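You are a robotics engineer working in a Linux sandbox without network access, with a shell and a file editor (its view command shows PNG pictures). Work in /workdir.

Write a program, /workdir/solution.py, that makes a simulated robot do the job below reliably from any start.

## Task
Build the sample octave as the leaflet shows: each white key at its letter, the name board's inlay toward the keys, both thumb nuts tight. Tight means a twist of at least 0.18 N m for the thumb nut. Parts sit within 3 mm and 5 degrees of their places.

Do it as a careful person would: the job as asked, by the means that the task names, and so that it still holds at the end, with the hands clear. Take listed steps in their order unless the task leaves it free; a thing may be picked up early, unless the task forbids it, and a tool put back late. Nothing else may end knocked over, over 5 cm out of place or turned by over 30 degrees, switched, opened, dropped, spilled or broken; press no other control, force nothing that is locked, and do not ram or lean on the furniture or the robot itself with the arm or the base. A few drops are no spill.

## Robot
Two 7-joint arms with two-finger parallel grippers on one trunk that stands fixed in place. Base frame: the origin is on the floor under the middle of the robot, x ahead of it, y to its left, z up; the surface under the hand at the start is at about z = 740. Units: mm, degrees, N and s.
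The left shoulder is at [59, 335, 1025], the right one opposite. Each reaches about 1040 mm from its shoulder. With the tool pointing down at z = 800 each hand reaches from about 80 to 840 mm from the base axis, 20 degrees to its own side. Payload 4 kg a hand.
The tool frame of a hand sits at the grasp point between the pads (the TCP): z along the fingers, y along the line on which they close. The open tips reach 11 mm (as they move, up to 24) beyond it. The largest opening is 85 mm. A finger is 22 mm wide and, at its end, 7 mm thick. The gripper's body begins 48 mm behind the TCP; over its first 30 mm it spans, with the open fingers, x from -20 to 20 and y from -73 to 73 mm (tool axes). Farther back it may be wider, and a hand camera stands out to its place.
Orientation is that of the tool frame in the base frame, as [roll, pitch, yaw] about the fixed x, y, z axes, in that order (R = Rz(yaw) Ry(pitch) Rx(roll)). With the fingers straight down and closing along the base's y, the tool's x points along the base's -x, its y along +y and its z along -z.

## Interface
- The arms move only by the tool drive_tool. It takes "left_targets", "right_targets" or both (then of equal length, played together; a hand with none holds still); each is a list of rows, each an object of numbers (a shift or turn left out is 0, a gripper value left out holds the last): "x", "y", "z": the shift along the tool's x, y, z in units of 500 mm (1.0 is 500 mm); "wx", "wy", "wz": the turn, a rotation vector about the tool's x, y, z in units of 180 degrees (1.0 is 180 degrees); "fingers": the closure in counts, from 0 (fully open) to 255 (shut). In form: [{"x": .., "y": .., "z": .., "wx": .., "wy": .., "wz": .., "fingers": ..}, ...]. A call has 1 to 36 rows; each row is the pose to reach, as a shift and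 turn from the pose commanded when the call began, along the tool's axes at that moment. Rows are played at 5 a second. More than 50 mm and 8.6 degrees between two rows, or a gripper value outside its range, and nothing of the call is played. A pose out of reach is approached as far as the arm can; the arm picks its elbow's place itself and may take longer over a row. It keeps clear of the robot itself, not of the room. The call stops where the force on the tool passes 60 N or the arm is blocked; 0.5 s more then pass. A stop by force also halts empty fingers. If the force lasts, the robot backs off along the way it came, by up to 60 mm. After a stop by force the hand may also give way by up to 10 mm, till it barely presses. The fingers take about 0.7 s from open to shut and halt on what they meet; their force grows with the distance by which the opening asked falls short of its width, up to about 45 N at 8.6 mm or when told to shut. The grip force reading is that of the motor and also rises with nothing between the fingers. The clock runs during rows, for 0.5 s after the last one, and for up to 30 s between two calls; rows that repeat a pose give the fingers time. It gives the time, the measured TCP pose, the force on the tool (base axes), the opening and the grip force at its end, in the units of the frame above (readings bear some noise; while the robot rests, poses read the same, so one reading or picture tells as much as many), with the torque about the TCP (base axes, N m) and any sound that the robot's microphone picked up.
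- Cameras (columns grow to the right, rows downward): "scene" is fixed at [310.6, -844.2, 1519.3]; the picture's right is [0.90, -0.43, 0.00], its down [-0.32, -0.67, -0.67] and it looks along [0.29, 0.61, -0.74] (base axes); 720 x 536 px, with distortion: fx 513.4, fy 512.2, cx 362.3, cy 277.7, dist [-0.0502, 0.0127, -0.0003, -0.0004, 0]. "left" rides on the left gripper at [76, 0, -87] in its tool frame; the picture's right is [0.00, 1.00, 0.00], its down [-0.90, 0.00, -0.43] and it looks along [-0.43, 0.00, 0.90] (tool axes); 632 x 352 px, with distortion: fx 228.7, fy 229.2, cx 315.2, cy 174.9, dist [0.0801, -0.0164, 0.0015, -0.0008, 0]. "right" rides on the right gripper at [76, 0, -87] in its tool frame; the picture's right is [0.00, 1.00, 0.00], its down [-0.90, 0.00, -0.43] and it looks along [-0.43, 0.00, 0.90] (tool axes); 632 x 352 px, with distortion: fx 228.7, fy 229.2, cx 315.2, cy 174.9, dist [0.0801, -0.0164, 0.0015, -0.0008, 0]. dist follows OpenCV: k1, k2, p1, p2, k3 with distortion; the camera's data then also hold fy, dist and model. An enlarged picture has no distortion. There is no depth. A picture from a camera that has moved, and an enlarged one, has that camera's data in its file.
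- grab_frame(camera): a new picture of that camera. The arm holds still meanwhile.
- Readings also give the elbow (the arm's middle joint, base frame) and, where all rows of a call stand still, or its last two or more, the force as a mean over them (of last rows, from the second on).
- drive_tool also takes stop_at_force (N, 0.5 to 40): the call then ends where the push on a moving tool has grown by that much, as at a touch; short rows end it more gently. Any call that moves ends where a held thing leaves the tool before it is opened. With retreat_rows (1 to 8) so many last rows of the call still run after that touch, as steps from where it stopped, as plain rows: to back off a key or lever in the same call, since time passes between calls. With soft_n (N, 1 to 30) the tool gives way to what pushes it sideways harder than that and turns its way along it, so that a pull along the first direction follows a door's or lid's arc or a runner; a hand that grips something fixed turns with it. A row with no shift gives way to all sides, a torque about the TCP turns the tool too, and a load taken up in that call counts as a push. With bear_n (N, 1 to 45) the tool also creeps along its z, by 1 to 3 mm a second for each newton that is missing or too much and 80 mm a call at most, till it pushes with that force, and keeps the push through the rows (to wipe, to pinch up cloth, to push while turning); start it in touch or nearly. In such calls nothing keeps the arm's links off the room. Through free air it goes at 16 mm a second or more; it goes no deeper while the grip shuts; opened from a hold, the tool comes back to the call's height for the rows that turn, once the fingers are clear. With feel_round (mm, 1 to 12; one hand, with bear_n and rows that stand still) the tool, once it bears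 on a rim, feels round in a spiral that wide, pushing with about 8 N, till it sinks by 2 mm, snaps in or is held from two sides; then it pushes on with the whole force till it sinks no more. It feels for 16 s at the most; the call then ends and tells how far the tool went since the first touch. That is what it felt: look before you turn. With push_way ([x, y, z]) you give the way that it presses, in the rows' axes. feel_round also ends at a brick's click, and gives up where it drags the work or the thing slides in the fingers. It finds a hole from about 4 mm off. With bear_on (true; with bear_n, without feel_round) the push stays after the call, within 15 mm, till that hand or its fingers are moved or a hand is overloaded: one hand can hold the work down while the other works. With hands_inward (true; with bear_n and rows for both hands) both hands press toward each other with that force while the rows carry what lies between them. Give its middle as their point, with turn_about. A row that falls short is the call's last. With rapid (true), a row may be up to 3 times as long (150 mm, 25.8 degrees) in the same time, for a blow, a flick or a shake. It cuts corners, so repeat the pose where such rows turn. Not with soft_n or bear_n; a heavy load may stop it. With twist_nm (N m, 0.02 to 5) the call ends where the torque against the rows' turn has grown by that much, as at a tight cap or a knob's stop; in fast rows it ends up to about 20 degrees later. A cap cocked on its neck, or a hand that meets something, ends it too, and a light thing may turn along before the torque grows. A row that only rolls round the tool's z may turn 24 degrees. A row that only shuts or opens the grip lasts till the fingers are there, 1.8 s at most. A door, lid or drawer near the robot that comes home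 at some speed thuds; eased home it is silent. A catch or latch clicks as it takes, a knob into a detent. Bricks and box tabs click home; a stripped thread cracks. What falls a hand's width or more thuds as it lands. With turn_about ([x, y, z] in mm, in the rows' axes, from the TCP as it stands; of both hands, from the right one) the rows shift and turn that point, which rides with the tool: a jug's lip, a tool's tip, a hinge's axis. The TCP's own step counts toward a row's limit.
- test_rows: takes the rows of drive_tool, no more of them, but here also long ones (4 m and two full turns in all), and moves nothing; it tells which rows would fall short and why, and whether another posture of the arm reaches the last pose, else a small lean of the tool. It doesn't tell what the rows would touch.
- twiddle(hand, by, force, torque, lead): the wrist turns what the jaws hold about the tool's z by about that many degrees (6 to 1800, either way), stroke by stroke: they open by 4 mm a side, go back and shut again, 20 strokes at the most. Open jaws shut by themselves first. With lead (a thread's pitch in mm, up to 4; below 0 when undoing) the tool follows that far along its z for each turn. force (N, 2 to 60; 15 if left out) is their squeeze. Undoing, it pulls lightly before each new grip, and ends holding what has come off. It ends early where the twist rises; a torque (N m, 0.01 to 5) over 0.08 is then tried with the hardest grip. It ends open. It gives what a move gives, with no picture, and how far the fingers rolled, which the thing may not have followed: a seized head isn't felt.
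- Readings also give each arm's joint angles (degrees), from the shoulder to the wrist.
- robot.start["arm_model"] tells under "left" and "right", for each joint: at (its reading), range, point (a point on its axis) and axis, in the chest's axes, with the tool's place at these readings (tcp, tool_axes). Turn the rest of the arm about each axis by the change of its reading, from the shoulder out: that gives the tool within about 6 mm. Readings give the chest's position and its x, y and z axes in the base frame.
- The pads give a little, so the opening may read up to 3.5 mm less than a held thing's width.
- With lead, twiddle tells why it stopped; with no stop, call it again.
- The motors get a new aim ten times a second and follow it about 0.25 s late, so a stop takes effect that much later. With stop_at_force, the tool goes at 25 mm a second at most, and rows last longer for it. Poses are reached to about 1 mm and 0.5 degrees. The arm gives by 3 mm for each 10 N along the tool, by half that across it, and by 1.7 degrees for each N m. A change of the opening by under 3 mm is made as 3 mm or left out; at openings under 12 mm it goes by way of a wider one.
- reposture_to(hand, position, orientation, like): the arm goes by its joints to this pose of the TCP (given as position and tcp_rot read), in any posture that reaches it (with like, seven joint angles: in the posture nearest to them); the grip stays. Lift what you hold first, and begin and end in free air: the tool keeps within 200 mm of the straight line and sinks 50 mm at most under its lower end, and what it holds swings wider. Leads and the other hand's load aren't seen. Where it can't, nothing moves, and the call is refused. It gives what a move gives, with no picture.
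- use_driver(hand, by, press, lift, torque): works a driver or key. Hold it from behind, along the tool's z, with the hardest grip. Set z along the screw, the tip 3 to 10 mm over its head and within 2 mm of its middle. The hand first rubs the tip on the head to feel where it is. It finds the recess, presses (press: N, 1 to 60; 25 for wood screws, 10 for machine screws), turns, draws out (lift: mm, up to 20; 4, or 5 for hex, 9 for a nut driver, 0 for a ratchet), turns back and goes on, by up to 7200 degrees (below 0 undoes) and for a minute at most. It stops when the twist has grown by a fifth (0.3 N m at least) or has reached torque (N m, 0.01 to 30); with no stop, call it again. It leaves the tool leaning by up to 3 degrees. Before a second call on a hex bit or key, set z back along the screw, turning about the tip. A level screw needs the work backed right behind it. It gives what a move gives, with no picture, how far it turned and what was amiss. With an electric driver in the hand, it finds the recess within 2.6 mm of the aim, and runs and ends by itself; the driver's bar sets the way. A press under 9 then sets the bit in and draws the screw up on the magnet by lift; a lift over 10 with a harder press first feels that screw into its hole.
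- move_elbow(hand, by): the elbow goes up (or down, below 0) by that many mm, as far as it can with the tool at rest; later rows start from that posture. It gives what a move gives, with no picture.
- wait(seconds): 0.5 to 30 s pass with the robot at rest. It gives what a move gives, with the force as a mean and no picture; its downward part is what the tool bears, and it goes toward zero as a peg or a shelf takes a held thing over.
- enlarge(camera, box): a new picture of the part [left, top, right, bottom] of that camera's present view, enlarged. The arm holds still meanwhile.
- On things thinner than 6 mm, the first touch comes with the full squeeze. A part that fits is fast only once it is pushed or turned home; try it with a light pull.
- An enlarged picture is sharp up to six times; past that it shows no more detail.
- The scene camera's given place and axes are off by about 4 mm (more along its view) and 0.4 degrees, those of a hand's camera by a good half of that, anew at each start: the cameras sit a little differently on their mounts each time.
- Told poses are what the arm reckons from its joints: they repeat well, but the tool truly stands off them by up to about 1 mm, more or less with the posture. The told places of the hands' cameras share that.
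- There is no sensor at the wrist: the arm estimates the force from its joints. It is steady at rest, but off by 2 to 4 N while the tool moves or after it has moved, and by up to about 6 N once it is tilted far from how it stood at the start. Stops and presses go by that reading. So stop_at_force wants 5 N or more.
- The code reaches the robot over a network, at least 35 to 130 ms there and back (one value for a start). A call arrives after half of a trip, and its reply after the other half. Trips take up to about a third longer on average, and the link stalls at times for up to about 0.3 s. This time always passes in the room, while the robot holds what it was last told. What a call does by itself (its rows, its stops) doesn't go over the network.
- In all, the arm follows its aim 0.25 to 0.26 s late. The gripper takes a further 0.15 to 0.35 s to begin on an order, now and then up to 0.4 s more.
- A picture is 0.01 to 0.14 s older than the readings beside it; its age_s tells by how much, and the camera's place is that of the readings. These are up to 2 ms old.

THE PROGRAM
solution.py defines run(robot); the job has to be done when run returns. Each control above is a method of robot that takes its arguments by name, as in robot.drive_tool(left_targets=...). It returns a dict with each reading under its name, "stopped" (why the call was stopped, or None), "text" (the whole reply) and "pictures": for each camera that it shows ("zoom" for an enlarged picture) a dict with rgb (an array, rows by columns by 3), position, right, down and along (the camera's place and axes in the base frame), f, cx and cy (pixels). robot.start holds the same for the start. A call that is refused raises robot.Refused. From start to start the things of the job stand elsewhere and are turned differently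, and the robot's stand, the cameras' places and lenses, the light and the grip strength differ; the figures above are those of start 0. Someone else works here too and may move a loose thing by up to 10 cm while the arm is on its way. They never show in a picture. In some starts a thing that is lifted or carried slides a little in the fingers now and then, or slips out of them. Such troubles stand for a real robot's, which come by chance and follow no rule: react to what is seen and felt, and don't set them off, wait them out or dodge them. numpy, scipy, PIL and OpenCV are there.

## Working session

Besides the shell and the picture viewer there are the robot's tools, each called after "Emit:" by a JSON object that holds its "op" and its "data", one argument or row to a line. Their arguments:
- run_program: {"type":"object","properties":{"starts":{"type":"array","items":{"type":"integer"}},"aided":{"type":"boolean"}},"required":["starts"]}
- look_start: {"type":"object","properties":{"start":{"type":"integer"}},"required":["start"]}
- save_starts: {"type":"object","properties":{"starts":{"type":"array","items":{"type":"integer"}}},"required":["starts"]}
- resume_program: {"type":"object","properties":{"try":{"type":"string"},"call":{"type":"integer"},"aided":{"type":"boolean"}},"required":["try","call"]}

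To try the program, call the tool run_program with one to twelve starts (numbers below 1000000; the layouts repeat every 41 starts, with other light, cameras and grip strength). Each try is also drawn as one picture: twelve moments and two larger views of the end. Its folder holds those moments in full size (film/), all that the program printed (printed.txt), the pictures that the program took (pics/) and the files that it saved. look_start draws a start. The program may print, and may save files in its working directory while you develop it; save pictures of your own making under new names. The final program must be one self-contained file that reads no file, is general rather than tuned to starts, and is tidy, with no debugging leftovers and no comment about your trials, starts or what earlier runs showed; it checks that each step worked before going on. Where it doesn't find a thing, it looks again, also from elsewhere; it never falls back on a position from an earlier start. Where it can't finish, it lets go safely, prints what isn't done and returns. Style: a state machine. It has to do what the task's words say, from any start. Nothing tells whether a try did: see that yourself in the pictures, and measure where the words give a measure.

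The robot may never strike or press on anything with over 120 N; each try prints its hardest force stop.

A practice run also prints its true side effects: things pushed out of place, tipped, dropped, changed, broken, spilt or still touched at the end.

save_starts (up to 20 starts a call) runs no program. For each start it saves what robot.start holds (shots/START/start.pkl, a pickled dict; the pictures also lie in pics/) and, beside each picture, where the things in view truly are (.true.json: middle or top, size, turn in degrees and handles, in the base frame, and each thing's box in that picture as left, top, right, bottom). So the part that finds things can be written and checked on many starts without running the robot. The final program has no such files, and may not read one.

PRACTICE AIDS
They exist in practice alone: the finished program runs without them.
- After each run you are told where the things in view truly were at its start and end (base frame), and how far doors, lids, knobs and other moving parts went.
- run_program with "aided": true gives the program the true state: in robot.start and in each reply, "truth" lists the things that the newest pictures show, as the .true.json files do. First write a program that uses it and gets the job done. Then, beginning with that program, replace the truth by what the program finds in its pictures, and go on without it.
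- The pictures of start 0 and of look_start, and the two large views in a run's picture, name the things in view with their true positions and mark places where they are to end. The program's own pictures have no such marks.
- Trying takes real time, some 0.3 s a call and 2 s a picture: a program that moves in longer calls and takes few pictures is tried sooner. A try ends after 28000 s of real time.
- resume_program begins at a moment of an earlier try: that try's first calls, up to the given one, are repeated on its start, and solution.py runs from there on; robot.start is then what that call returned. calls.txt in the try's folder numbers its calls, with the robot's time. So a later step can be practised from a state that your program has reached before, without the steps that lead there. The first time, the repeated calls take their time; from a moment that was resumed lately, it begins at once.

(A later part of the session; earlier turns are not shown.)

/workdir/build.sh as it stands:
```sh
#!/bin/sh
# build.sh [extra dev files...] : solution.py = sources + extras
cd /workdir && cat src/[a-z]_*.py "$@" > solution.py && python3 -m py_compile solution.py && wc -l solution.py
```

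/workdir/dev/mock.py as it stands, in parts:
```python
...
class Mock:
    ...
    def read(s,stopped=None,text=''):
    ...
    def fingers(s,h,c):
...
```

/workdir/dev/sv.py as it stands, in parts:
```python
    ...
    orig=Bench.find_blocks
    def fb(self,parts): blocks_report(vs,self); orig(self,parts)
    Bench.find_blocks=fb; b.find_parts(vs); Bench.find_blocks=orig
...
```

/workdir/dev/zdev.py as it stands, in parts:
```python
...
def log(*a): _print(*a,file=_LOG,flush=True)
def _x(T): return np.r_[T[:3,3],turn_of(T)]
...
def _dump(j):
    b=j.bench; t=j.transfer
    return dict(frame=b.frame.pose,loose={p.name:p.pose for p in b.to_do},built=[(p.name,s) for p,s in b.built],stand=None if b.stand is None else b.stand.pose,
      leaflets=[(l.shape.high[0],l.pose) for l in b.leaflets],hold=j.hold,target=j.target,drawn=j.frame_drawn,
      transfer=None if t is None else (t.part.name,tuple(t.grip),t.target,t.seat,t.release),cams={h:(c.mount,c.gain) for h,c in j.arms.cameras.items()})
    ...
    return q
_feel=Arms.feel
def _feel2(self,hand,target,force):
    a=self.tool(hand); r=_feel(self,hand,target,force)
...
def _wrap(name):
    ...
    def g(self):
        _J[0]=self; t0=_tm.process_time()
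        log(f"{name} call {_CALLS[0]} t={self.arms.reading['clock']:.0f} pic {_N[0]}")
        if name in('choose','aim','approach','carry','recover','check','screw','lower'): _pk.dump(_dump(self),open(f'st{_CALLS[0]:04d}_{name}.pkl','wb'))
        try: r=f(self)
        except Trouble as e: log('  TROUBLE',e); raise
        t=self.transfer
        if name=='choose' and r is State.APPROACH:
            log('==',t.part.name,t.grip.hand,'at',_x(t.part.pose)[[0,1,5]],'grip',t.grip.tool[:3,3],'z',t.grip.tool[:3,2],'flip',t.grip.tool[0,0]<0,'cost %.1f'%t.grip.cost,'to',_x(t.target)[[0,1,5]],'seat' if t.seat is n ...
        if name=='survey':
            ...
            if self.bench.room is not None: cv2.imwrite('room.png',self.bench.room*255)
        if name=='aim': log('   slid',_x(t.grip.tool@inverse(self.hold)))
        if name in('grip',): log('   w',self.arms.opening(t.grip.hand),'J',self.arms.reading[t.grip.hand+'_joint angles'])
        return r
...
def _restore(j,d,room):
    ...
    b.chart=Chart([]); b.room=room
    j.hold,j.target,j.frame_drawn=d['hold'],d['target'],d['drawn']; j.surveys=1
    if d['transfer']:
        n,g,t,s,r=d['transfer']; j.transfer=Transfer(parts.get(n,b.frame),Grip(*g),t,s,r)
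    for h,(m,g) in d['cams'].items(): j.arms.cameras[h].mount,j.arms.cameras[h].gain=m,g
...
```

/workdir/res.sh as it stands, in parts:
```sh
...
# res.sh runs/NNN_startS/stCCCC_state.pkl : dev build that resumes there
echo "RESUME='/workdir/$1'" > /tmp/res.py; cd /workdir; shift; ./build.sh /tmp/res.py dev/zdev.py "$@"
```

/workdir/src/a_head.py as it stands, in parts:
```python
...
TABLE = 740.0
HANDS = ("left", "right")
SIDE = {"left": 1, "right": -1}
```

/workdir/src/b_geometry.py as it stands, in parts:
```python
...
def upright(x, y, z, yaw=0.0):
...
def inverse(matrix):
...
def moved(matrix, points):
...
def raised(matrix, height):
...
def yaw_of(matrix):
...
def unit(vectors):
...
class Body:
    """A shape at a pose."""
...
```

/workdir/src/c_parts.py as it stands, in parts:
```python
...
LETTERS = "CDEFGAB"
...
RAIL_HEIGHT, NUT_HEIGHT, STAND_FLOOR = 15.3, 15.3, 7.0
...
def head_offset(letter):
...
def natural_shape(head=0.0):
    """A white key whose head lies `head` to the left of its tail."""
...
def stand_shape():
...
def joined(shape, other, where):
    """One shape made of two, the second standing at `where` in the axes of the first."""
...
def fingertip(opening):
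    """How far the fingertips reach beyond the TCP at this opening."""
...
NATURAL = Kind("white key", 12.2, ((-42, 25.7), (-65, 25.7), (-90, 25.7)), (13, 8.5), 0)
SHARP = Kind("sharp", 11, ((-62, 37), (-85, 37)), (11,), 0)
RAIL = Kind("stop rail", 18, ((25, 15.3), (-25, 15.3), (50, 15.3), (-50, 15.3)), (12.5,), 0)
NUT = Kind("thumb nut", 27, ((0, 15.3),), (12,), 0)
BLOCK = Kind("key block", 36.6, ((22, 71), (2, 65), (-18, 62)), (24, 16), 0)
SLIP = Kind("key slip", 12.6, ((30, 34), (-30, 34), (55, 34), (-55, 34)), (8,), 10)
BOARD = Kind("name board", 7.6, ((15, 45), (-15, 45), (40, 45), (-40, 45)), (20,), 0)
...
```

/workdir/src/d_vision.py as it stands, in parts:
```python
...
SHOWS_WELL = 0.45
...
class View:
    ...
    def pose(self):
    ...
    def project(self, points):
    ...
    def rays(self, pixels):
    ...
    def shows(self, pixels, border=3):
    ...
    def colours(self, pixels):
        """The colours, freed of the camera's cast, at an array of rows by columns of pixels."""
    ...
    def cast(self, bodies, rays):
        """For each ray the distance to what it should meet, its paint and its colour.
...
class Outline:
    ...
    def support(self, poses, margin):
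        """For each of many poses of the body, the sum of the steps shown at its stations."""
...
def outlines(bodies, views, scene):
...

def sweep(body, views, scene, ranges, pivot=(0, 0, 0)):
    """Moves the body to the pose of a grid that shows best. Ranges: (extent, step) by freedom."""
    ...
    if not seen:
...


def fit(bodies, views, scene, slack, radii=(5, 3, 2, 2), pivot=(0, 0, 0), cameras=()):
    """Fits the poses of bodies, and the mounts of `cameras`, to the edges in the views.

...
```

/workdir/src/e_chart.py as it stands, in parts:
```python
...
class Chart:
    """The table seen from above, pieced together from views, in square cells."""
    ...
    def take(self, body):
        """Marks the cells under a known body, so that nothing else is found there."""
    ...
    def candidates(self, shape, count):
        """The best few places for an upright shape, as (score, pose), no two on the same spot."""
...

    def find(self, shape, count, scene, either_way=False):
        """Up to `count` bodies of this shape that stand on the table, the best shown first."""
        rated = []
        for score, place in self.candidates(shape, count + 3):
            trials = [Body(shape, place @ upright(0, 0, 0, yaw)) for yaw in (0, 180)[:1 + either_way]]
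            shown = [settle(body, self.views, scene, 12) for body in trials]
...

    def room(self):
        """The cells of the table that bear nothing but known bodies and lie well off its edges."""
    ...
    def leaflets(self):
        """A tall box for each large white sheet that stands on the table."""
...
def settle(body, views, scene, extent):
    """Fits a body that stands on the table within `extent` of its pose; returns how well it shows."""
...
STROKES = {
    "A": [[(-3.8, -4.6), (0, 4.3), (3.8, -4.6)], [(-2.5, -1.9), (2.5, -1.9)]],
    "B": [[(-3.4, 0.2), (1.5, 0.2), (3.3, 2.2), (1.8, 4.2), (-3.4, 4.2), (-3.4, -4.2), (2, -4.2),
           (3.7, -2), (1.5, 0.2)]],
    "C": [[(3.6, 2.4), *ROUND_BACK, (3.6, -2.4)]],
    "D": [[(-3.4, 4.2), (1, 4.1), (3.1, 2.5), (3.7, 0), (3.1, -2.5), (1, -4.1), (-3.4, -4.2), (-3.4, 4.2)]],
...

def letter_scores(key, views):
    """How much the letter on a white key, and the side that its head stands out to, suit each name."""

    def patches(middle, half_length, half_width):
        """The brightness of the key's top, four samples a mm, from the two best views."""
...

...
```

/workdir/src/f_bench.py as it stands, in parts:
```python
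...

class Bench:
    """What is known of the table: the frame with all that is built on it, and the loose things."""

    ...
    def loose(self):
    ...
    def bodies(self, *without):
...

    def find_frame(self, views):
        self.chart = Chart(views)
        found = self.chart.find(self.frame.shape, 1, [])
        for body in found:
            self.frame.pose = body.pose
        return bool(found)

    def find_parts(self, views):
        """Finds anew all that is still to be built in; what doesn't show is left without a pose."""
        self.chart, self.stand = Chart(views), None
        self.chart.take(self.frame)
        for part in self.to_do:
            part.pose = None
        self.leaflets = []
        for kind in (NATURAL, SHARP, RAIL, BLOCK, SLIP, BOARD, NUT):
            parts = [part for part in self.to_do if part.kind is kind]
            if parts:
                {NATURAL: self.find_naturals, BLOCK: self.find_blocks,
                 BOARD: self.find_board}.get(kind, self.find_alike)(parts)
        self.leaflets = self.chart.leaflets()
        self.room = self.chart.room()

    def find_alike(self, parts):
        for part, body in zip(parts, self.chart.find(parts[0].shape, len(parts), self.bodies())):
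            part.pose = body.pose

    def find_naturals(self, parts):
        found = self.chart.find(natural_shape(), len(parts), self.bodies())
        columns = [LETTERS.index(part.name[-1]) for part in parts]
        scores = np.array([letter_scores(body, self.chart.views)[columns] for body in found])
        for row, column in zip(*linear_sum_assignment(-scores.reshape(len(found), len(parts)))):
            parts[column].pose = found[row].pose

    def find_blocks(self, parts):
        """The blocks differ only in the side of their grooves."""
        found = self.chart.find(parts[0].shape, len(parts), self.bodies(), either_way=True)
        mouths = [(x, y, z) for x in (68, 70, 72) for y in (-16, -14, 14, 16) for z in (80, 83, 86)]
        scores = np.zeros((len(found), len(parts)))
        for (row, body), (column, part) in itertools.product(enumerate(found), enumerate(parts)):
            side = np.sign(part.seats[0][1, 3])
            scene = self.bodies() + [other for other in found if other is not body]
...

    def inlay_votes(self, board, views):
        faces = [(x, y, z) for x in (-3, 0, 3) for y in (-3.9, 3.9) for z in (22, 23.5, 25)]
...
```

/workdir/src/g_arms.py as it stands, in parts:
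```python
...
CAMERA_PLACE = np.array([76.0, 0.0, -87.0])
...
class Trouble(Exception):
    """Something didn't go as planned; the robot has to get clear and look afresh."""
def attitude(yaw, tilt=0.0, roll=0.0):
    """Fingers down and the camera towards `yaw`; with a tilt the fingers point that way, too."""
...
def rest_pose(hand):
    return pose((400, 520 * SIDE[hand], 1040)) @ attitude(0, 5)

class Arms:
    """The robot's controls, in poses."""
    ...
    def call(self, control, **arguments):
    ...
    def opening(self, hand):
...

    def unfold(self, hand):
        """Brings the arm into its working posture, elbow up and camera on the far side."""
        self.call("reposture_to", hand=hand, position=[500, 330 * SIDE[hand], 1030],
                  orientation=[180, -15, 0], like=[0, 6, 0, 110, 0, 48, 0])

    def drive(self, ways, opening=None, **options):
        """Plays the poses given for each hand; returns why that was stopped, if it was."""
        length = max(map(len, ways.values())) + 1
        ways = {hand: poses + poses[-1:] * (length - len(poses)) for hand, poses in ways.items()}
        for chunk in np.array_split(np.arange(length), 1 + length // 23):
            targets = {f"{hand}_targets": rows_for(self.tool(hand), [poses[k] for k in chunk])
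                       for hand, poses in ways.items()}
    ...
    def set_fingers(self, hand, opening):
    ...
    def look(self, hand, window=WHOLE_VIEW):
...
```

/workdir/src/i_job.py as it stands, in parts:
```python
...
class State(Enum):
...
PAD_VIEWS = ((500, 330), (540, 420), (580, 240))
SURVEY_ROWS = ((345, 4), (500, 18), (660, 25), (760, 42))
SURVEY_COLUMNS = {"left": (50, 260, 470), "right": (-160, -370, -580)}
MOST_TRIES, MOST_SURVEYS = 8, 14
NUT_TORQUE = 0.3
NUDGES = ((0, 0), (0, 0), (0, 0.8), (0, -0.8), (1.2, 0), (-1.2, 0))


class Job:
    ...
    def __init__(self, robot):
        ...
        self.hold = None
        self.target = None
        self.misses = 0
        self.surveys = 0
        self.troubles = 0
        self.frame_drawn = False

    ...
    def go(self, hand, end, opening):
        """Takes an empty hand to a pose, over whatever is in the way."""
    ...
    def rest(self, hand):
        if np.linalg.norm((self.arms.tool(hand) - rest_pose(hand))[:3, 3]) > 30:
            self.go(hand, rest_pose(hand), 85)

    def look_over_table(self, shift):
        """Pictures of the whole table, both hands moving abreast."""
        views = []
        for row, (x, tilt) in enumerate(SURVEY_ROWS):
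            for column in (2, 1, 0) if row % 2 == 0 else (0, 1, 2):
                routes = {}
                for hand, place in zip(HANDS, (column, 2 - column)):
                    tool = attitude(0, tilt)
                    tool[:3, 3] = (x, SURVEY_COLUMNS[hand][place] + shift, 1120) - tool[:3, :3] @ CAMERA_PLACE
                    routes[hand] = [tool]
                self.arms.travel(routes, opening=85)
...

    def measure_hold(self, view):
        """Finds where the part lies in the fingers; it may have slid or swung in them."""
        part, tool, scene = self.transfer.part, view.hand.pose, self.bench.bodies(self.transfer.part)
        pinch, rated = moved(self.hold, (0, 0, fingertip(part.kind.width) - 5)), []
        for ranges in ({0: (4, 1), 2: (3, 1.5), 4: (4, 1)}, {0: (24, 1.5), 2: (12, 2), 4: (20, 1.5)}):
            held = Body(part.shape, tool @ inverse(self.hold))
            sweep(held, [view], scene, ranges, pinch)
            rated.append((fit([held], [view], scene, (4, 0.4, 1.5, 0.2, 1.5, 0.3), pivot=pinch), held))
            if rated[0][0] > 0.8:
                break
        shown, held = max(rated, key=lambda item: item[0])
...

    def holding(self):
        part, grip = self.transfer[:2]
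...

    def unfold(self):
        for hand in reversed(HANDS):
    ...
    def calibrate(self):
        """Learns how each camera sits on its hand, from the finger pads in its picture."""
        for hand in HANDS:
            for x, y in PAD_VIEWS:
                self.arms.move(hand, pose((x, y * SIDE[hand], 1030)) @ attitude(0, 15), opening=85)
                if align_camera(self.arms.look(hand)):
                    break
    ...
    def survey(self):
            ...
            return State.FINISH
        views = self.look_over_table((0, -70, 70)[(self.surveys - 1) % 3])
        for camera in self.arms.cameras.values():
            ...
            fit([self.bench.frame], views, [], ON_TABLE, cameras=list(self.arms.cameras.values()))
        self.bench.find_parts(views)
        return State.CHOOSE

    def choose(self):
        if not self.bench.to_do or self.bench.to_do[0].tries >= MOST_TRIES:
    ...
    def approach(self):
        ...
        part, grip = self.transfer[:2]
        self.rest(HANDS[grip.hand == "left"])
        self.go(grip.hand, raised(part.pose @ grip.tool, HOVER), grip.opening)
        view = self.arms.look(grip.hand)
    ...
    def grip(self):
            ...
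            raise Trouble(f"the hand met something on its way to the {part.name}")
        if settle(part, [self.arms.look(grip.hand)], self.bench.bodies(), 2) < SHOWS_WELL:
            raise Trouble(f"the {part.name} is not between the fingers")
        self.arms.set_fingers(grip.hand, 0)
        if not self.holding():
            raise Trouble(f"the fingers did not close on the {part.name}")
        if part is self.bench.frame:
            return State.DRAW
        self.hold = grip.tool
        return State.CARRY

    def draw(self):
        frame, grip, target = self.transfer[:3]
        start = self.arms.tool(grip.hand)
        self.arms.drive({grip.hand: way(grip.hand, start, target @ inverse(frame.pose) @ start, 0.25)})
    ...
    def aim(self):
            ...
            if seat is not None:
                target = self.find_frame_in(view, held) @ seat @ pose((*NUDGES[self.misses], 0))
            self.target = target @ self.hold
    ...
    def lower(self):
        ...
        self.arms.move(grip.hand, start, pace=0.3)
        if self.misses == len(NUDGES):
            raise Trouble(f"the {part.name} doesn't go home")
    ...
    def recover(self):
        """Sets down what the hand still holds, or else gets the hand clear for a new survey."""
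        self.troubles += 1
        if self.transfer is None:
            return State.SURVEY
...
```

View /tmp/m.png

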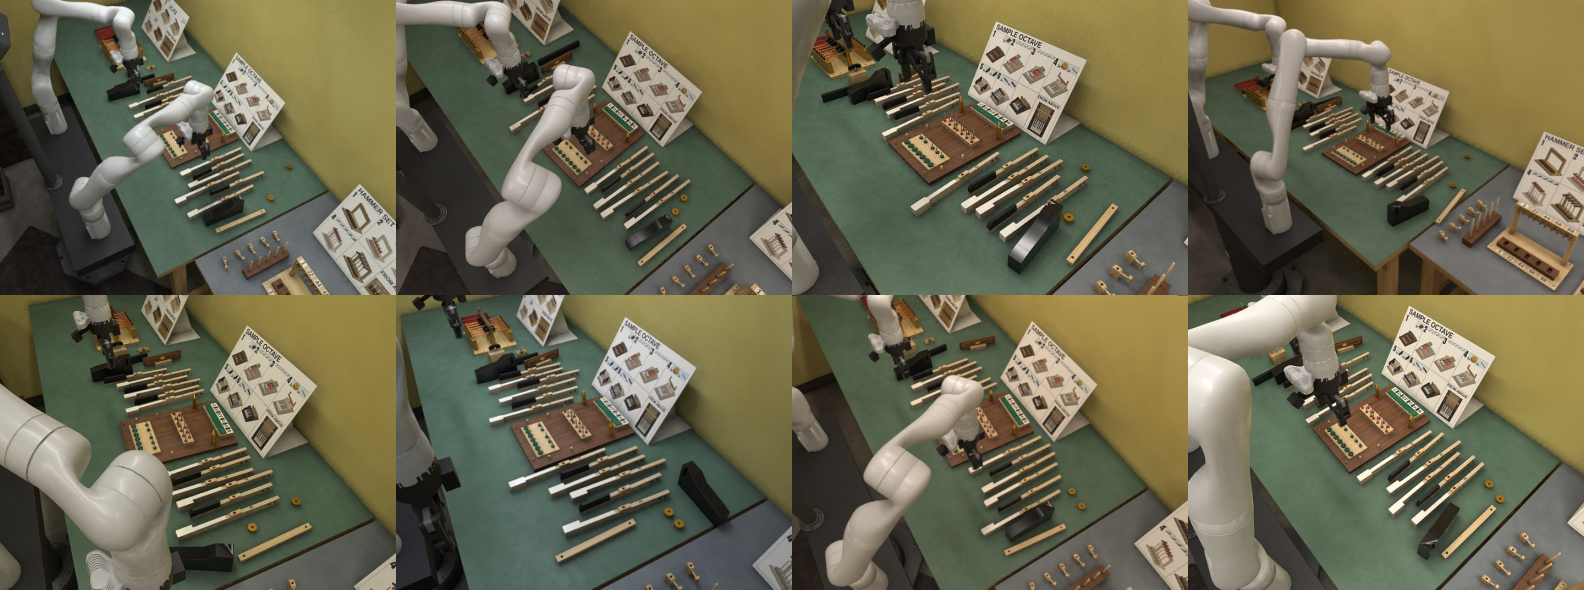

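```bash
cd /workdir && python3 - <<'EOF'
def sub(p,old,new):
    s=open(p).read(); assert old in s,(p,old); open(p,'w').write(s.replace(old,new))
def between(p,a,b,new):
    s=open(p).read(); i=s.index(a); j=s.index(b,i) if b else len(s); open(p,'w').write(s[:i]+new+s[j:])
V='src/d_vision.py'
between(V,'def sweep(body','def fit(bodies','''def pose_grid(where, ranges, pivot):
    """Motions in a body's axes, and the poses that they give. Ranges: (extent, step) by freedom."""
    axes = [np.arange(-extent, extent + step / 2, step) for extent, step in
            (ranges.get(freedom, (0, 1)) for freedom in range(6))]
    grid = np.array(list(itertools.product(*axes)), float)
    motions = np.tile(np.eye(4), (len(grid), 1, 1))
    motions[:, :3, :3] = Rotation.from_rotvec(grid[:, 3:], degrees=True).as_matrix()
    motions[:, :3, 3] = grid[:, :3] + pivot - motions[:, :3, :3] @ np.asarray(pivot, float)
    return grid, where @ motions


def sweep(body, views, scene, ranges, pivot=(0, 0, 0)):
    """Moves the body to the pose of a grid that shows best."""
    seen = outlines([body], views, scene)
    if seen:
        poses = pose_grid(body.pose, ranges, pivot)[1]
        body.pose = poses[sum(outline.support(poses, 2.5) for outline in seen).argmax()]


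''')
s=open(V).read()
s+='''

def edge_field(view):
    """The direction of the edge at each pixel, as a doubled angle that fades with it, and its power."""
    level = np.log(view.image + 25)
    right, down = (cv2.Sobel(level, cv2.CV_32F, *order, scale=1 / 8) for order in ((1, 0), (0, 1)))
    power = (right ** 2 + down ** 2).sum(2)
    field = np.dstack([(right ** 2 - down ** 2).sum(2), 2 * (right * down).sum(2)])
    return field / (power + 0.08 ** 2)[..., None], power


class Likeness:
    """The edges that show on a part just gripped; they tell later how it has slid in the fingers."""

    def __init__(self, body, view, pinch):
        self.hold, self.pinch = inverse(body.pose) @ view.hand.pose, pinch
        field, power = edge_field(view)
        crests = [power >= cv2.dilate(power, np.ones(size)) for size in ((1, 3), (3, 1))]
        crests[0][::2] = False
        strong = np.where(field[..., 0] > 0, *crests) & (np.linalg.norm(field, axis=2) > 0.4)
        pixels, eye = np.argwhere(strong)[:, ::-1], view.pose[:3, 3]

        def nearest(thing, margin):
            return np.min([thing.shape.cast(moved(inverse(thing.pose), eye),
                                            view.rays(pixels + margin * np.array(shift)) @ thing.pose[:3, :3])[0]
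                           for shift in ((0, 0), (1, 0), (-1, 0), (0, 1), (0, -1))], 0)

        distance = nearest(body, 2)
        on = view.shows(pixels) & (distance + 40 < np.minimum(nearest(view.hand, 4), 400))
        self.points = moved(inverse(body.pose), eye + view.rays(pixels[on]) * distance[on, None])
        self.directions = unit(field[pixels[on, 1], pixels[on, 0]])
        crosswise = self.directions[:, 0] < 0
        self.weights = np.where(crosswise, 0.65 / max(crosswise.sum(), 1), 0.35 / max((~crosswise).sum(), 1))

    def find(self, view):
        """The hold that suits the view best, a small slide being likelier, and how well it shows."""
        field, unmoved = edge_field(view)[0], view.hand.pose @ inverse(self.hold)
        best, slide = unmoved, np.zeros(6)
        for ranges in ({0: (24, 1), 2: (12, 3), 4: (30, 2)}, {0: (1, 0.25), 2: (3, 1), 4: (3, 0.5)}):
            grid, poses = pose_grid(best, ranges, self.pinch)
            pixels = view.project(self.points @ poses[:, :3, :3].transpose(0, 2, 1) + poses[:, None, :3, 3])
            found = cv2.remap(field, np.float32(pixels), None, cv2.INTER_LINEAR)
            shown = np.clip(np.einsum("pnk,nk->pn", found, self.directions), 0, 1) @ self.weights
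            choice = (shown - 0.025 * np.sqrt(abs(slide + grid)).sum(1)).argmax()
            best, slide = poses[choice], slide + grid[choice]
        return inverse(best) @ view.hand.pose, shown[choice]
'''
open(V,'w').write(s)

C='src/e_chart.py'
sub(C,'''    def find(self, shape, count, scene, either_way=False):
        """Up to `count` bodies of this shape that stand on the table, the best shown first."""
        rated = []
        for score, place in self.candidates(shape, count + 3):
''','''    def find(self, shape, count, scene, earlier=(), either_way=False):
        """Up to `count` bodies of this shape that stand on the table, the best shown first.

        The `earlier` places of such bodies are tried as well as those that the chart suggests.
        """
        rated = []
        again = [(self.scores(shape, place[None, :2, 3], yaw_of(place), 200)[0], place) for place in earlier]
        for score, place in self.candidates(shape, count + 3) + again:
''')
between(C,'def letter_scores',None,'''def patches(body, views, middle, half_length, half_width):
    """The brightness of a level patch on a body, four samples a mm, from the two best views."""
    x, y = np.meshgrid(np.arange(half_length, -half_length, -0.25),
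                       np.arange(half_width, -half_width, -0.25), indexing="ij")
    points, centre = moved(body.pose, np.dstack([x, y, 0 * x]) + middle), moved(body.pose, middle)
    clear = [view for view in views if view.shows(view.project(centre), 12)
             and view.cast([], unit(centre - view.pose[:3, 3])[None])[1][0] > 0]
    clear.sort(key=lambda view: np.linalg.norm(view.pose[:2, 3] - centre[:2]))
    return [view.colours(view.project(points)).mean(2) for view in clear[:2]]


def groove_side(block, views):
    """Above 0 if the block's groove opens to its y: there its top is broken, opposite it is smooth."""
    votes = 0.0
    for patch in patches(block, views, (70, 0, 87.6), 12, 16):
        steps = abs(np.log(patch[6:] + 20) - np.log(patch[:-6] + 20))
        votes += np.log((steps[:, :20].mean() + 0.01) / (steps[:, -20:].mean() + 0.01))
    return votes


def letter_scores(key, views):
    """How much the letter on a white key, and the side that its head stands out to, suit each name."""
    letters, heads = patches(key, views, (57, 0, 24.2), 11, 6), patches(key, views, (-152, 0, 25.7), 15, 22)
    scores = np.zeros(len(LETTERS))
    for index, letter in enumerate(LETTERS):
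        glyph = np.ones((56, 38), np.float32)
        cv2.polylines(glyph, [np.int32(np.array(line) * (4, -4) + (19, 28)) for line in STROKES[letter]], False, 0, 6)
        glyph = cv2.GaussianBlur(glyph, (0, 0), 2.5)
        scores[index] += max((cv2.matchTemplate(patch, glyph, cv2.TM_CCOEFF_NORMED).max() for patch in letters),
                             default=0)
        head = abs(np.arange(22, -22, -0.25) - head_offset(letter)) < 11.2
        scores[index] += max((np.corrcoef(patch.mean(0), head)[0, 1] for patch in heads), default=0)
    return scores
''')
B='src/f_bench.py'
between(B,'    def find_frame(self','    def inlay_votes','''    def find_frame(self, views):
        self.chart = Chart(views)
        found = self.chart.find(self.frame.shape, 1, [], [] if self.frame.pose is None else [self.frame.pose])
        for body in found:
            self.frame.pose = body.pose
        return bool(found)

    def find_parts(self, views):
        """Finds anew all that is still to be built in; what doesn't show is left without a pose."""
        earlier = [(part.kind, upright(*part.pose[:2, 3], TABLE, yaw_of(part.pose))) for part in self.loose()]
        self.chart, self.stand, self.leaflets = Chart(views), None, []
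        self.chart.take(self.frame)
        for part in self.to_do:
            part.pose = None
        finders = {NATURAL: self.find_naturals, BLOCK: self.find_blocks, BOARD: self.find_board}
        for kind in (NATURAL, SHARP, RAIL, BLOCK, SLIP, BOARD, NUT):
            parts = [part for part in self.to_do if part.kind is kind]
            if parts:
                finders.get(kind, self.find_alike)(parts, [place for its_kind, place in earlier if its_kind is kind])
        self.leaflets = self.chart.leaflets()
        self.room = self.chart.room()

    def find_alike(self, parts, earlier):
        for part, body in zip(parts, self.chart.find(parts[0].shape, len(parts), self.bodies(), earlier)):
            part.pose = body.pose

    def find_naturals(self, parts, earlier):
        found = self.chart.find(natural_shape(), len(parts), self.bodies(), earlier)
        columns = [LETTERS.index(part.name[-1]) for part in parts]
        assign(found, parts, [letter_scores(body, self.chart.views)[columns] for body in found])

    def find_blocks(self, parts, earlier):
        """The blocks differ only in the side of their grooves, which face the keys."""
        found = self.chart.find(parts[0].shape, len(parts), self.bodies(), earlier, either_way=True)
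        inward = -np.sign([part.seats[0][1, 3] for part in parts])
        assign(found, parts, [groove_side(body, self.chart.views) * inward for body in found])

    def find_board(self, parts, earlier):
        """The name board stands in its stand or on the table; its inlay tells its front."""
        board, stand = parts[0], stand_shape()
        in_stand = joined(stand, board.shape, upright(0, 0, STAND_FLOOR))
        for body in self.chart.find(in_stand, 1, self.bodies(), earlier):
            self.stand, board.pose = Body(stand, body.pose), raised(body.pose, STAND_FLOOR)
        if board.pose is None:
            self.find_alike(parts, earlier)
        if board.pose is not None and self.inlay_votes(board, self.chart.views) < 0:
            board.pose = board.pose @ upright(0, 0, 0, 180)

''')
sub(B,'''class Bench:
''','''def assign(found, parts, scores):
    """Gives each part the pose of the body found that suits it, by a row of scores for each body."""
    for row, column in zip(*linear_sum_assignment(-np.reshape(scores, (len(found), len(parts))))):
        parts[column].pose = found[row].pose


class Bench:
''')
A='src/g_arms.py'
sub(A,'''    return pose((400, 520 * SIDE[hand], 1040)) @ attitude(0, 5)''','''    return pose((470, 520 * SIDE[hand], 1030)) @ attitude(0, 10)''')
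between(A,'    def unfold(self','    def drive(self','''    def unfold(self, hand):
        """Brings the arm to rest in its working posture, elbow up and camera on the far side."""
        self.call("reposture_to", hand=hand, position=rest_pose(hand)[:3, 3].tolist(), orientation=[180, -10, 0],
                  like=[-27 * SIDE[hand], 10, 0, 105, 0, 55, -27 * SIDE[hand]])

    def wound_up(self, hand):
        """Whether the arm has drifted from its working posture."""
        angles = self.reading[f"{hand}_joint angles"]
        return angles[1] < 0 or abs(angles[2]) > 45

''')
J='src/i_job.py'
between(J,'SURVEY_ROWS =','MOST_TRIES','''SURVEY_ROWS = ((760, 42), (660, 25), (560, 12), (480, -6))
SURVEY_COLUMNS = {"left": (540, 370, 200, 30), "right": (-140, -310, -480, -650)}
SURVEY_SHIFTS = (0, 55, -55)
''')
sub(J,'''NUDGES = ((0, 0), (0, 0), (0, 0.8), (0, -0.8), (1.2, 0), (-1.2, 0))
''','''MOST_MISSES = 2
''')
sub(J,'''        self.target = None
''','''        self.likeness = None
        self.target = None
''')
sub(J,'''            self.go(hand, rest_pose(hand), 85)
''','''            self.go(hand, rest_pose(hand), 85)
        if self.arms.wound_up(hand):
            self.arms.unfold(hand)
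''')
sub(J,'''            for column in (2, 1, 0) if row % 2 == 0 else (0, 1, 2):
                routes = {}
                for hand, place in zip(HANDS, (column, 2 - column)):
                    tool = attitude(0, tilt)
                    tool[:3, 3] = (x, SURVEY_COLUMNS[hand][place] + shift, 1120) - tool[:3, :3] @ CAMERA_PLACE
''','''            for column in (0, 1, 2, 3) if row % 2 == 0 else (3, 2, 1, 0):
                routes = {}
                for hand in HANDS:
                    tool = attitude(0, tilt)
                    tool[:3, 3] = (x, SURVEY_COLUMNS[hand][column] + shift, 1120) - tool[:3, :3] @ CAMERA_PLACE
''')
between(J,'    def measure_hold','    def holding','''    def measure_hold(self, view):
        """Finds where the part lies in the fingers; it may have slid or swung in them."""
        part = self.transfer.part
        hold, shown = self.likeness.find(view)
        if shown < 0.3:
            raise Trouble(f"the {part.name} doesn't show in the hand")
        self.hold = hold
        return Body(part.shape, view.hand.pose @ inverse(hold))

''')
sub(J,'''self.look_over_table((0, -70, 70)[(self.surveys - 1) % 3])''','''self.look_over_table(SURVEY_SHIFTS[(self.surveys - 1) % len(SURVEY_SHIFTS)])''')
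sub(J,'''        self.bench.find_parts(views)
        return State.CHOOSE
''','''        self.bench.find_parts(views)
        self.searches = self.searches + 1 if len(self.bench.loose()) < len(self.bench.to_do) else 0
        return State.SURVEY if 0 < self.searches < len(SURVEY_SHIFTS) else State.CHOOSE
''')
sub(J,'''        self.troubles = 0
''','''        self.searches = 0
''')
sub(J,'''        self.troubles += 1
''','')
sub(J,'''        self.rest(HANDS[grip.hand == "left"])
''','''        for hand in HANDS:
            if hand != grip.hand or self.arms.wound_up(hand):
                self.rest(hand)
''')
between(J,'        if settle(part, [self.arms.look(grip.hand)], self.bench.bodies(), 2)','    def draw(self','''        self.arms.set_fingers(grip.hand, 0)
        view = self.arms.look(grip.hand)
        if not self.holding() or settle(part, [view], self.bench.bodies(), 2) < SHOWS_WELL:
            raise Trouble(f"the fingers did not close on the {part.name}")
        if part is self.bench.frame:
            return State.DRAW
        self.likeness = Likeness(part, view, moved(grip.tool, (0, 0, fingertip(part.kind.width) - 5)))
        self.hold = self.likeness.hold
        return State.CARRY

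''')
sub(J,''' @ seat @ pose((*NUDGES[self.misses], 0))''',''' @ seat''')
sub(J,'self.misses == len(NUDGES)','self.misses == MOST_MISSES')
Z='dev/zdev.py'
sub(Z,"hold=j.hold,target=j.target,","hold=j.hold,likeness=None if j.likeness is None else j.likeness.__dict__,target=j.target,")
sub(Z,"; j.surveys=1\n","; j.surveys=1\n    if d.get('likeness'): j.likeness=Likeness.__new__(Likeness); j.likeness.__dict__.update(d['likeness'])\n")
sub(Z,"        if name=='aim': log('   slid',_x(t.grip.tool@inverse(self.hold)))\n","")
sub(Z,"_feel=Arms.feel\n","""_find=Likeness.find
def _find2(self,view):
    h,q=_find(self,view); D=inverse(pose(self.pinch))@self.hold@inverse(h)@pose(self.pinch)
    log('   like',view.name,len(self.points),'q %.2f'%q,'slid',_x(D)[[0,2,4]]); return h,q
Likeness.find=_find2
_feel=Arms.feel
""")
sub(Z,"log('   w',self.arms.opening(t.grip.hand),","log('   hold',None if self.hold is None else _x(t.grip.tool@inverse(self.hold)),'w',self.arms.opening(t.grip.hand),")
EOF
cat dev/mock.py | head -120; grep -n "J \[" runs/018_start5/log.txt | head -5
```

```text
"""offline stand-in for the robot: python3 dev/mock.py state.pkl [event ...]; runs /workdir/solution.py in /tmp/mock
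events: drop:N[:roll[:dx:dy]] (N-th lift loses the part), move:N:dx:dy (N-th descent), slide:N:dx:pitch, skip:K (first K parts are built), stop:K"""
import sys,os,shutil,pickle
state=pickle.load(open(sys.argv[1],'rb')); EV=[a.split(':') for a in sys.argv[2:]]
D=os.environ.get('D','/tmp/mock'); shutil.rmtree(D,ignore_errors=True); os.makedirs(D); os.chdir(D)
exec(compile(open('/workdir/solution.py').read(),'solution.py','exec'))
CAM_T=np.eye(4); CAM_T[:3,:3]=Rotation.from_matrix(np.array([[0,1,0],[-.902,0,-.431],[-.431,0,.902]]).T).as_matrix(); CAM_T[:3,3]=(76,0,-87)
def ev(kind,n): return next(([float(x) for x in e[2:]] for e in EV if e[0]==kind and int(e[1])==n),None)
def lowest(b): return min(moved(b.pose,np.vstack([s.lower,s.upper]))[:,2].min() for s in b.shape.solids)
class Mock:
    class Refused(Exception): pass
    def __init__(s):
        s.frame=Part('frame',FRAME,frame_shape(),[]); s.frame.pose=state['frame']; s.parts=kit(); s.on={}
        for p in s.parts: p.pose=state['loose'].get(p.name)
        for n,T in state['built']: s.on[next(p for p in s.parts if p.name==n)]=T
        s.other=[Body(stand_shape(),state['stand'])]; s.T={h:rest_pose(h) for h in HANDS}; s.w={h:85. for h in HANDS}; s.held={}; s.t=0; s.lifts=0; s.desc=0; s.age=0
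        s.start=s.read()
    def sync(s):
        for h,(p,H) in s.held.items(): p.pose=s.T[h]@H
        for p,T in s.on.items(): p.pose=s.frame.pose@T
    def read(s,stopped=None,text=''):
        s.sync(); r=dict(stopped=stopped,text=text or stopped or '',clock=s.t,pictures={})
        for h in HANDS: r.update({h+'_position':s.T[h][:3,3].copy(),h+'_tcp_rot':Rotation.from_matrix(s.T[h][:3,:3]).as_euler('xyz',degrees=True),h+'_width':s.w[h],h+'_ft_force':[0,0,0],h+'_ft_torque':[0,0,0],h+'_joint angles':[0]*7})
        return r
    def reposture_to(s,hand,position,orientation,like=None):
        s.T[hand]=pose(position,Rotation.from_euler('xyz',orientation,degrees=True).as_rotvec(degrees=True)); return s.read()
    def wait(s,seconds): return s.read()
    def fall(s,p):
        for T in [T for q in s.parts if q.kind is p.kind for T in q.seats]:
            d=inverse(s.frame.pose@T)@p.pose
            if np.linalg.norm(d[:2,3])<3.5 and abs(d[2,3])<25 and (p.kind is NUT or np.linalg.norm(turn_of(d))<4): s.on[p]=T; return
        a=p.pose[:3,:3]; k=abs(a[2]).argmax(); up=a[:,k]*np.sign(a[2,k]); ax=np.cross(up,(0,0,1))
        p.pose=pose(p.pose[:3,3])@pose(turn=unit(ax)*np.degrees(np.arcsin(np.linalg.norm(ax))))@pose(-p.pose[:3,3])@p.pose
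        others=np.vstack([b.boxes() for b in [s.frame,*s.parts] if b is not p])
        while lowest(p)>TABLE+.25 and clearance(p.boxes(),others)>.3: p.pose=raised(p.pose,-.25)
        if lowest(p)<TABLE: p.pose=raised(p.pose,TABLE-lowest(p))
    def fingers(s,h,c):
        w=float(np.interp(c,(0,60,120,160,190,220,255),(85,65.2,45.2,31.5,21.2,11.2,0)))
        if h in s.held:
            if w>s.w[h]:
                p=s.held.pop(h)[0]
                if p is not s.frame and not any(q is p for q,_ in s.held.values()): s.fall(p)
                s.w[h]=w
            return
        if w<s.w[h]:
            for p in [*s.parts,s.frame]:
                spans=[]
                for x in(-7,0,7):
                  for back in (2,6):
                    o=[moved(inverse(p.pose)@s.T[h],(x,k*s.w[h]/2,fingertip(s.w[h])-back)) for k in(1,-1)]
                    spans.append([p.shape.cast(a,unit(b-a)[None])[0][0] for a,b in(o,o[::-1])])
                a,b=np.min(spans,0)
                if a+b<s.w[h] and s.w[h]-a-b>w:
                    p.pose=pose(s.T[h][:3,1]*(a-b)/2)@p.pose; s.on.pop(p,None)
                    s.held[h]=(p,inverse(s.T[h])@p.pose); s.w[h]=s.w[h]-a-b; s.lifts+=p is not s.frame; s.age=0; return
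        s.w[h]=w
    def drive_tool(s,left_targets=None,right_targets=None,**kw):
        for h,rows in(('left',left_targets),('right',right_targets)):
            if not rows: continue
            assert len(rows)<=36; T0=s.T[h]; last=np.eye(4)
            if 'stop_at_force' in kw and h not in s.held:
                s.desc+=1; e=ev('move',s.desc)
                if e:
                    p=min(s.parts,key=lambda p:clearance(p.boxes(),hand_boxes(raised(T0,-60),1),200)); p.pose=pose((*e,0))@p.pose
            for k,r in enumerate(rows):
                M=pose([500*r.get(a,0) for a in 'xyz'],[180*r.get(a,0) for a in('wx','wy','wz')]); d=inverse(last)@M; last=M
                if np.linalg.norm(d[:3,3])>50 or np.linalg.norm(turn_of(d))>8.6: raise Exception('row too long')
                s.T[h]=T0@M; s.t+=.2; s.sync()
                if 'fingers' in r: s.fingers(h,r['fingers'])
                if not reaches(h,s.T[h]) and k==len(rows)-1: log('   MOCK out of reach',h,s.T[h][:3,3])
                mine=[p for p,_ in s.held.values()]
                for b in [s.frame,*s.parts,*s.other]:
                    if b not in mine and clearance(hand_boxes(s.T[h],s.w[h]),b.boxes())<-2:
                        if 'stop_at_force' in kw: return s.read('the force on the tool changed by as much as was asked')
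                        log('   MOCK hand hits',getattr(b,'name','stand'),h,k)
                if h in s.held and s.held[h][0] is not s.frame:
                    s.age+=1; p,H=s.held[h]; e=ev('drop',s.lifts)
                    if e is not None and s.age==12:
                        e+=[0,0,0]; del s.held[h]; s.w[h]=0; p.pose=pose((e[1],e[2],0))@p.pose@pose(turn=(e[0],0,0)); s.fall(p); return s.read('the held thing left the tool')
                    e=ev('slide',s.lifts)
                    if e and s.age==12: s.held[h]=(p,pose((e[0],0,15),(0,e[1],0))@pose((0,0,-15))@H)
        return s.read()
    def twiddle(s,hand,by,**kw):
        p=s.held.pop(hand)[0]; s.fall(p); s.w[hand]+=8
        return s.read(text='the fingers rolled 1970 degrees\nstopped: the twist at the wrist rose to the torque asked for')
    def enlarge(s,camera,box):
        s.sync(); k=632/(box[2]-box[0]); C=s.T[camera]@CAM_T@pose((1,-1,2),(.1,.1,0)); told=s.T[camera]@CAM_T; H=int((box[3]-box[1])*k)
        pic=dict(rgb=np.zeros((H,632,3),np.uint8),position=C[:3,3],right=C[:3,0],down=C[:3,1],along=C[:3,2],f=228.7*k,cx=(315.2-box[0])*k,cy=(174.9-box[1])*k)
        v=View(pic,Camera(),Body(hand_shape(round(s.w[camera])),s.T[camera]))
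        px=np.stack(np.meshgrid(np.arange(632.),np.arange(float(H))),-1).reshape(-1,2); rays=v.rays(px); bodies=[s.frame,*s.parts,*s.other]
        dist=(TABLE-C[2,3])/np.minimum(rays[:,2],-1e-6); col=np.tile(np.array(COLOURS['table'],float),(len(px),1)); hit=C[:3,3]+rays*dist[:,None]; col[(hit[:,0]<200)|(hit[:,0]>1000)]=(60,60,66)
        table=np.array([c if n!='unknown' else (50,50,45) for n,c in COLOURS.items()],float)
        for b in [*bodies,v.hand]:
            for sol in range(len(b.shape.solids)):
                P=moved(b.pose,np.vstack(b.shape.solids[sol][:2]))
                if (moved(inverse(C),P)[:,2]<5).all(): continue
                u=v.project(P); lo=np.maximum(u.min(0).astype(int)-1,0); hi=np.minimum(u.max(0).astype(int)+2,(632,H))
                if (hi<=lo).any(): continue
                idx=(np.arange(lo[1],hi[1])[:,None]*632+np.arange(lo[0],hi[0])).ravel(); N=b.shape.normals[sol]; n=int((abs(N).sum(1)>0).sum()); N=N[:n]
                sl=rays[idx]@(b.pose[:3,:3]@N.T)+1e-12; cr=(b.shape.offsets[sol][:n]-N@moved(inverse(b.pose),C[:3,3]))/sl; en=np.where(sl<0,cr,-np.inf); f=en.argmax(1); e=en.max(1)
                ok=(e>0)&(e<np.where(sl>0,cr,np.inf).min(1))&(e<dist[idx]); dist[idx[ok]]=e[ok]
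                col[idx[ok]]=table[b.shape.paints[sol]]*(.4+.6*np.clip(N[f[ok]]@b.pose[2,:3],0,1))[:,None]
        pic.update(rgb=np.uint8(cv2.GaussianBlur(col.reshape(H,632,3),(0,0),.7)),position=told[:3,3],right=told[:3,0],down=told[:3,1],along=told[:3,2])
        if any(e[0]=='stop' and len(s.on)>=int(e[1]) for e in EV): _print('stopped with',[p.name for p in s.on]); os._exit(0)
        return dict(stopped=None,text='',pictures={'zoom':pic})
m=Mock()
if state['built']:
    _init=Bench.__init__
    def _i(b):
        _init(b)
        for n,T in state['built']: b.build_on(next(p for p in b.to_do if p.name==n),T)
    Bench.__init__=_i
run(m); _print('on frame:',len(m.on),[p.name for p,T in m.on.items() if not any(T is t for t in p.seats)])
15:   w 38.1 J [20.8, 68.7, 9.1, 37.4, -8.9, 74.2, 74.7]
25:   w 12.2 J [4.2, 62.2, -27.7, 60.0, 27.3, 63.5, -30.1]
45:   w 12.2 J [19.3, 55.9, 28.2, 73.4, -27.5, 57.5, 13.5]
```

```bash
cd /workdir && sed -i 's/0, 55, -27 \* SIDE\[hand\]\])/0, 55, 0])/' src/g_arms.py && sed -i 's/def fb(self,parts): blocks_report(vs,self); orig(self,parts)/def fb(self,parts,e): orig(self,parts,e); print([round(groove_side(p,vs),2) for p in parts if p.pose is not None])/' dev/sv.py && ./build.sh dev/zdev.py && (python3 dev/sv.py 018_start16:2 018_start16:39 018_start16:64 018_start0:2 018_start5:2 018_start3:2 & python3 dev/mock.py runs/016_start5/st0050_choose.pkl slide:2:4:3 stop:4; wait); grep -v "^   fit\|call " /tmp/mock/log.txt | cut -c1-150 | tail -32
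```

```text
1716 solution.py
[np.float32(-1.63), np.float32(2.75)]
018_start16:2 bass key block:[576 494   0] treble key block:[ 612 -421    0] key slip:[ 656  549 -178]
[np.float32(-1.27), np.float32(-0.26)]
018_start16:39 bass key block:[575 494   0] treble key block:[ 612 -421  180] key slip:[ 656  549 -178]
[np.float32(-2.68), np.float32(0.45)]
018_start16:64 bass key block:[576 494   0] treble key block:[ 612 -422    0] key slip:[656 549   2]
[np.float32(-3.9), np.float32(4.05)]
018_start0:2 bass key block:[528 388  10] treble key block:[ 553 -525  180] key slip:[660 454 178]
[np.float32(-2.44), np.float32(2.21)]
018_start5:2 bass key block:[560 349  -3] treble key block:[ 615 -565    5] key slip:[554 398   0]
[np.float32(-3.2), np.float32(1.55)]
018_start3:2 bass key block:[592 346  -6] treble key block:[ 567 -585   -1] key slip:[615 407   4]
  frame:[ 530 -110    0] key C:[692  67   0] key D:[ 798 -426    4] key E:[ 703 -512    0] sharp 1:[721 103   0] sharp 2:[ 689 -315    0] key F:[712 1
== frame right at [ 529.95 -110.3     0.12] grip [188.85   0.    40.5 ] z [ 0.  0. -1.] flip False cost 0.0 to [ 329.95 -110.3     0.12] table 0 cpu 0
   feel from [-0.11  0.23 62.01] [-0.    0.    0.01] to [-0.  0.  0.] [0. 0. 0.] F [0 0 0] w 51.866666666666674
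   hold None w 37.901007964417474 J [0, 0, 0, 0, 0, 0, 0]
== key C left at [692.09  67.21   0.32] grip [-42.     0.    36.71] z [ 0.  0. -1.] flip False cost 0.0 to [509.67 -34.83   0.15] seat 0 cpu 0.7
   feel from [-0.43  0.03 62.  ] [-0.   -0.   -0.19] to [-0. -0.  0.] [-0.  0.  0.] F [0 0 0] w 26.35
   hold [ 0.04  0.04 -0.   -0.    0.    0.11] w 12.213277667721734 J [0, 0, 0, 0, 0, 0, 0]
   like v040 328 q 0.91 slid [ 0. -0.  0.]
   feel from [-0.  0. 48.] [-0.  0. -0.] to [0. 0. 0.] [ 0. -0.  0.] F [0 0 0] w 12.213277667721734
key C: shown 0.71 error 1.0 [0.1 0.  0.5]
== key D right at [ 798.08 -425.81    4.24] grip [-42.     0.    36.71] z [ 0.  0. -1.] flip False cost 0.0 to [509.82 -63.04   0.12] seat 0 cpu 0.3
   feel from [-0.16 -1.57 62.  ] [ 0.   -0.   -1.45] to [0. 0. 0.] [ 0.  0. -0.] F [0 0 0] w 26.35
   hold [ 0.13 -0.08  0.   -0.    0.   -0.04] w 12.207802770619928 J [0, 0, 0, 0, 0, 0, 0]
   like v044 329 q 0.83 slid [3.25 0.   0.  ]
   feel from [ 0.  0. 48.] [-0. -0.  0.] to [ 0. -0. -0.] [-0. -0.  0.] F [0 0 0] w 12.207802770619928
key D: shown 0.70 error 0.6 [ 0.  -0.   0.4]
== treble key block right at [ 616.21 -564.93    4.97] grip [22.22  0.   69.41] z [ 0.14  0.   -0.99] flip False cost 2.7 to [ 620.   -720.      4.97]
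   feel from [-0.52  0.29 62.  ] [ 0.01 -0.   -0.07] to [ 0.  0. -0.] [-0. -0.  0.] F [0 0 0] w 50.53333333333334
   hold [-0.31 -0.04 -0.    0.    0.   -0.01] w 36.41397185025413 J [0, 0, 0, 0, 0, 0, 0]
   like v048 302 q 0.94 slid [ 0. -0. -0.]
   feel from [-0. -0. 12.] [ 0. -0. -0.] to [0. 0. 0.] [ 0.  0. -0.] F [0 0 0] w 36.41397185025413
== key E right at [ 703.15 -511.51    0.1 ] grip [-42.     0.    36.71] z [ 0.  0. -1.] flip False cost 0.0 to [509.84 -90.94   0.17] seat 0 cpu 0.3
   feel from [-0.44  0.17 62.  ] [ 0.   -0.   -0.08] to [0. 0. 0.] [-0. -0.  0.] F [0 0 0] w 26.35
   hold [ 0.04  0.02 -0.   -0.    0.    0.07] w 12.210032901936614 J [0, 0, 0, 0, 0, 0, 0]
   like v051 329 q 0.87 slid [0. 0. 0.]
   feel from [ 0. -0. 48.] [-0.  0.  0.] to [0. 0. 0.] [-0. -0.  0.] F [0 0 0] w 12.210032901936614
key E: shown 0.97 error 0.4 [-0.1  0.1  0.3]
== sharp 1 left at [720.77 102.67  -0.11] grip [-62.     0.    50.06] z [ 0.  0. -1.] flip False cost 0.0 to [527.76 -48.64   0.15] seat 3 cpu 0.2
   feel from [-0.34  0.17 62.  ] [ 0.   -0.   -0.09] to [ 0.  0. -0.] [-0.  0.  0.] F [0 0 0] w 24.976666666666667
   hold [ 0.04  0.09 -0.   -0.   -0.    0.08] w 10.412501513930017 J [0, 0, 0, 0, 0, 0, 0]
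   like v055 274 q 0.69 slid [-0. -0. -0.]
   feel from [ 0.  0. 43.] [-0.  0. -0.] to [-0. -0.  0.] [0. 0. 0.] F [0 0 0] w 10.412501513930017
```

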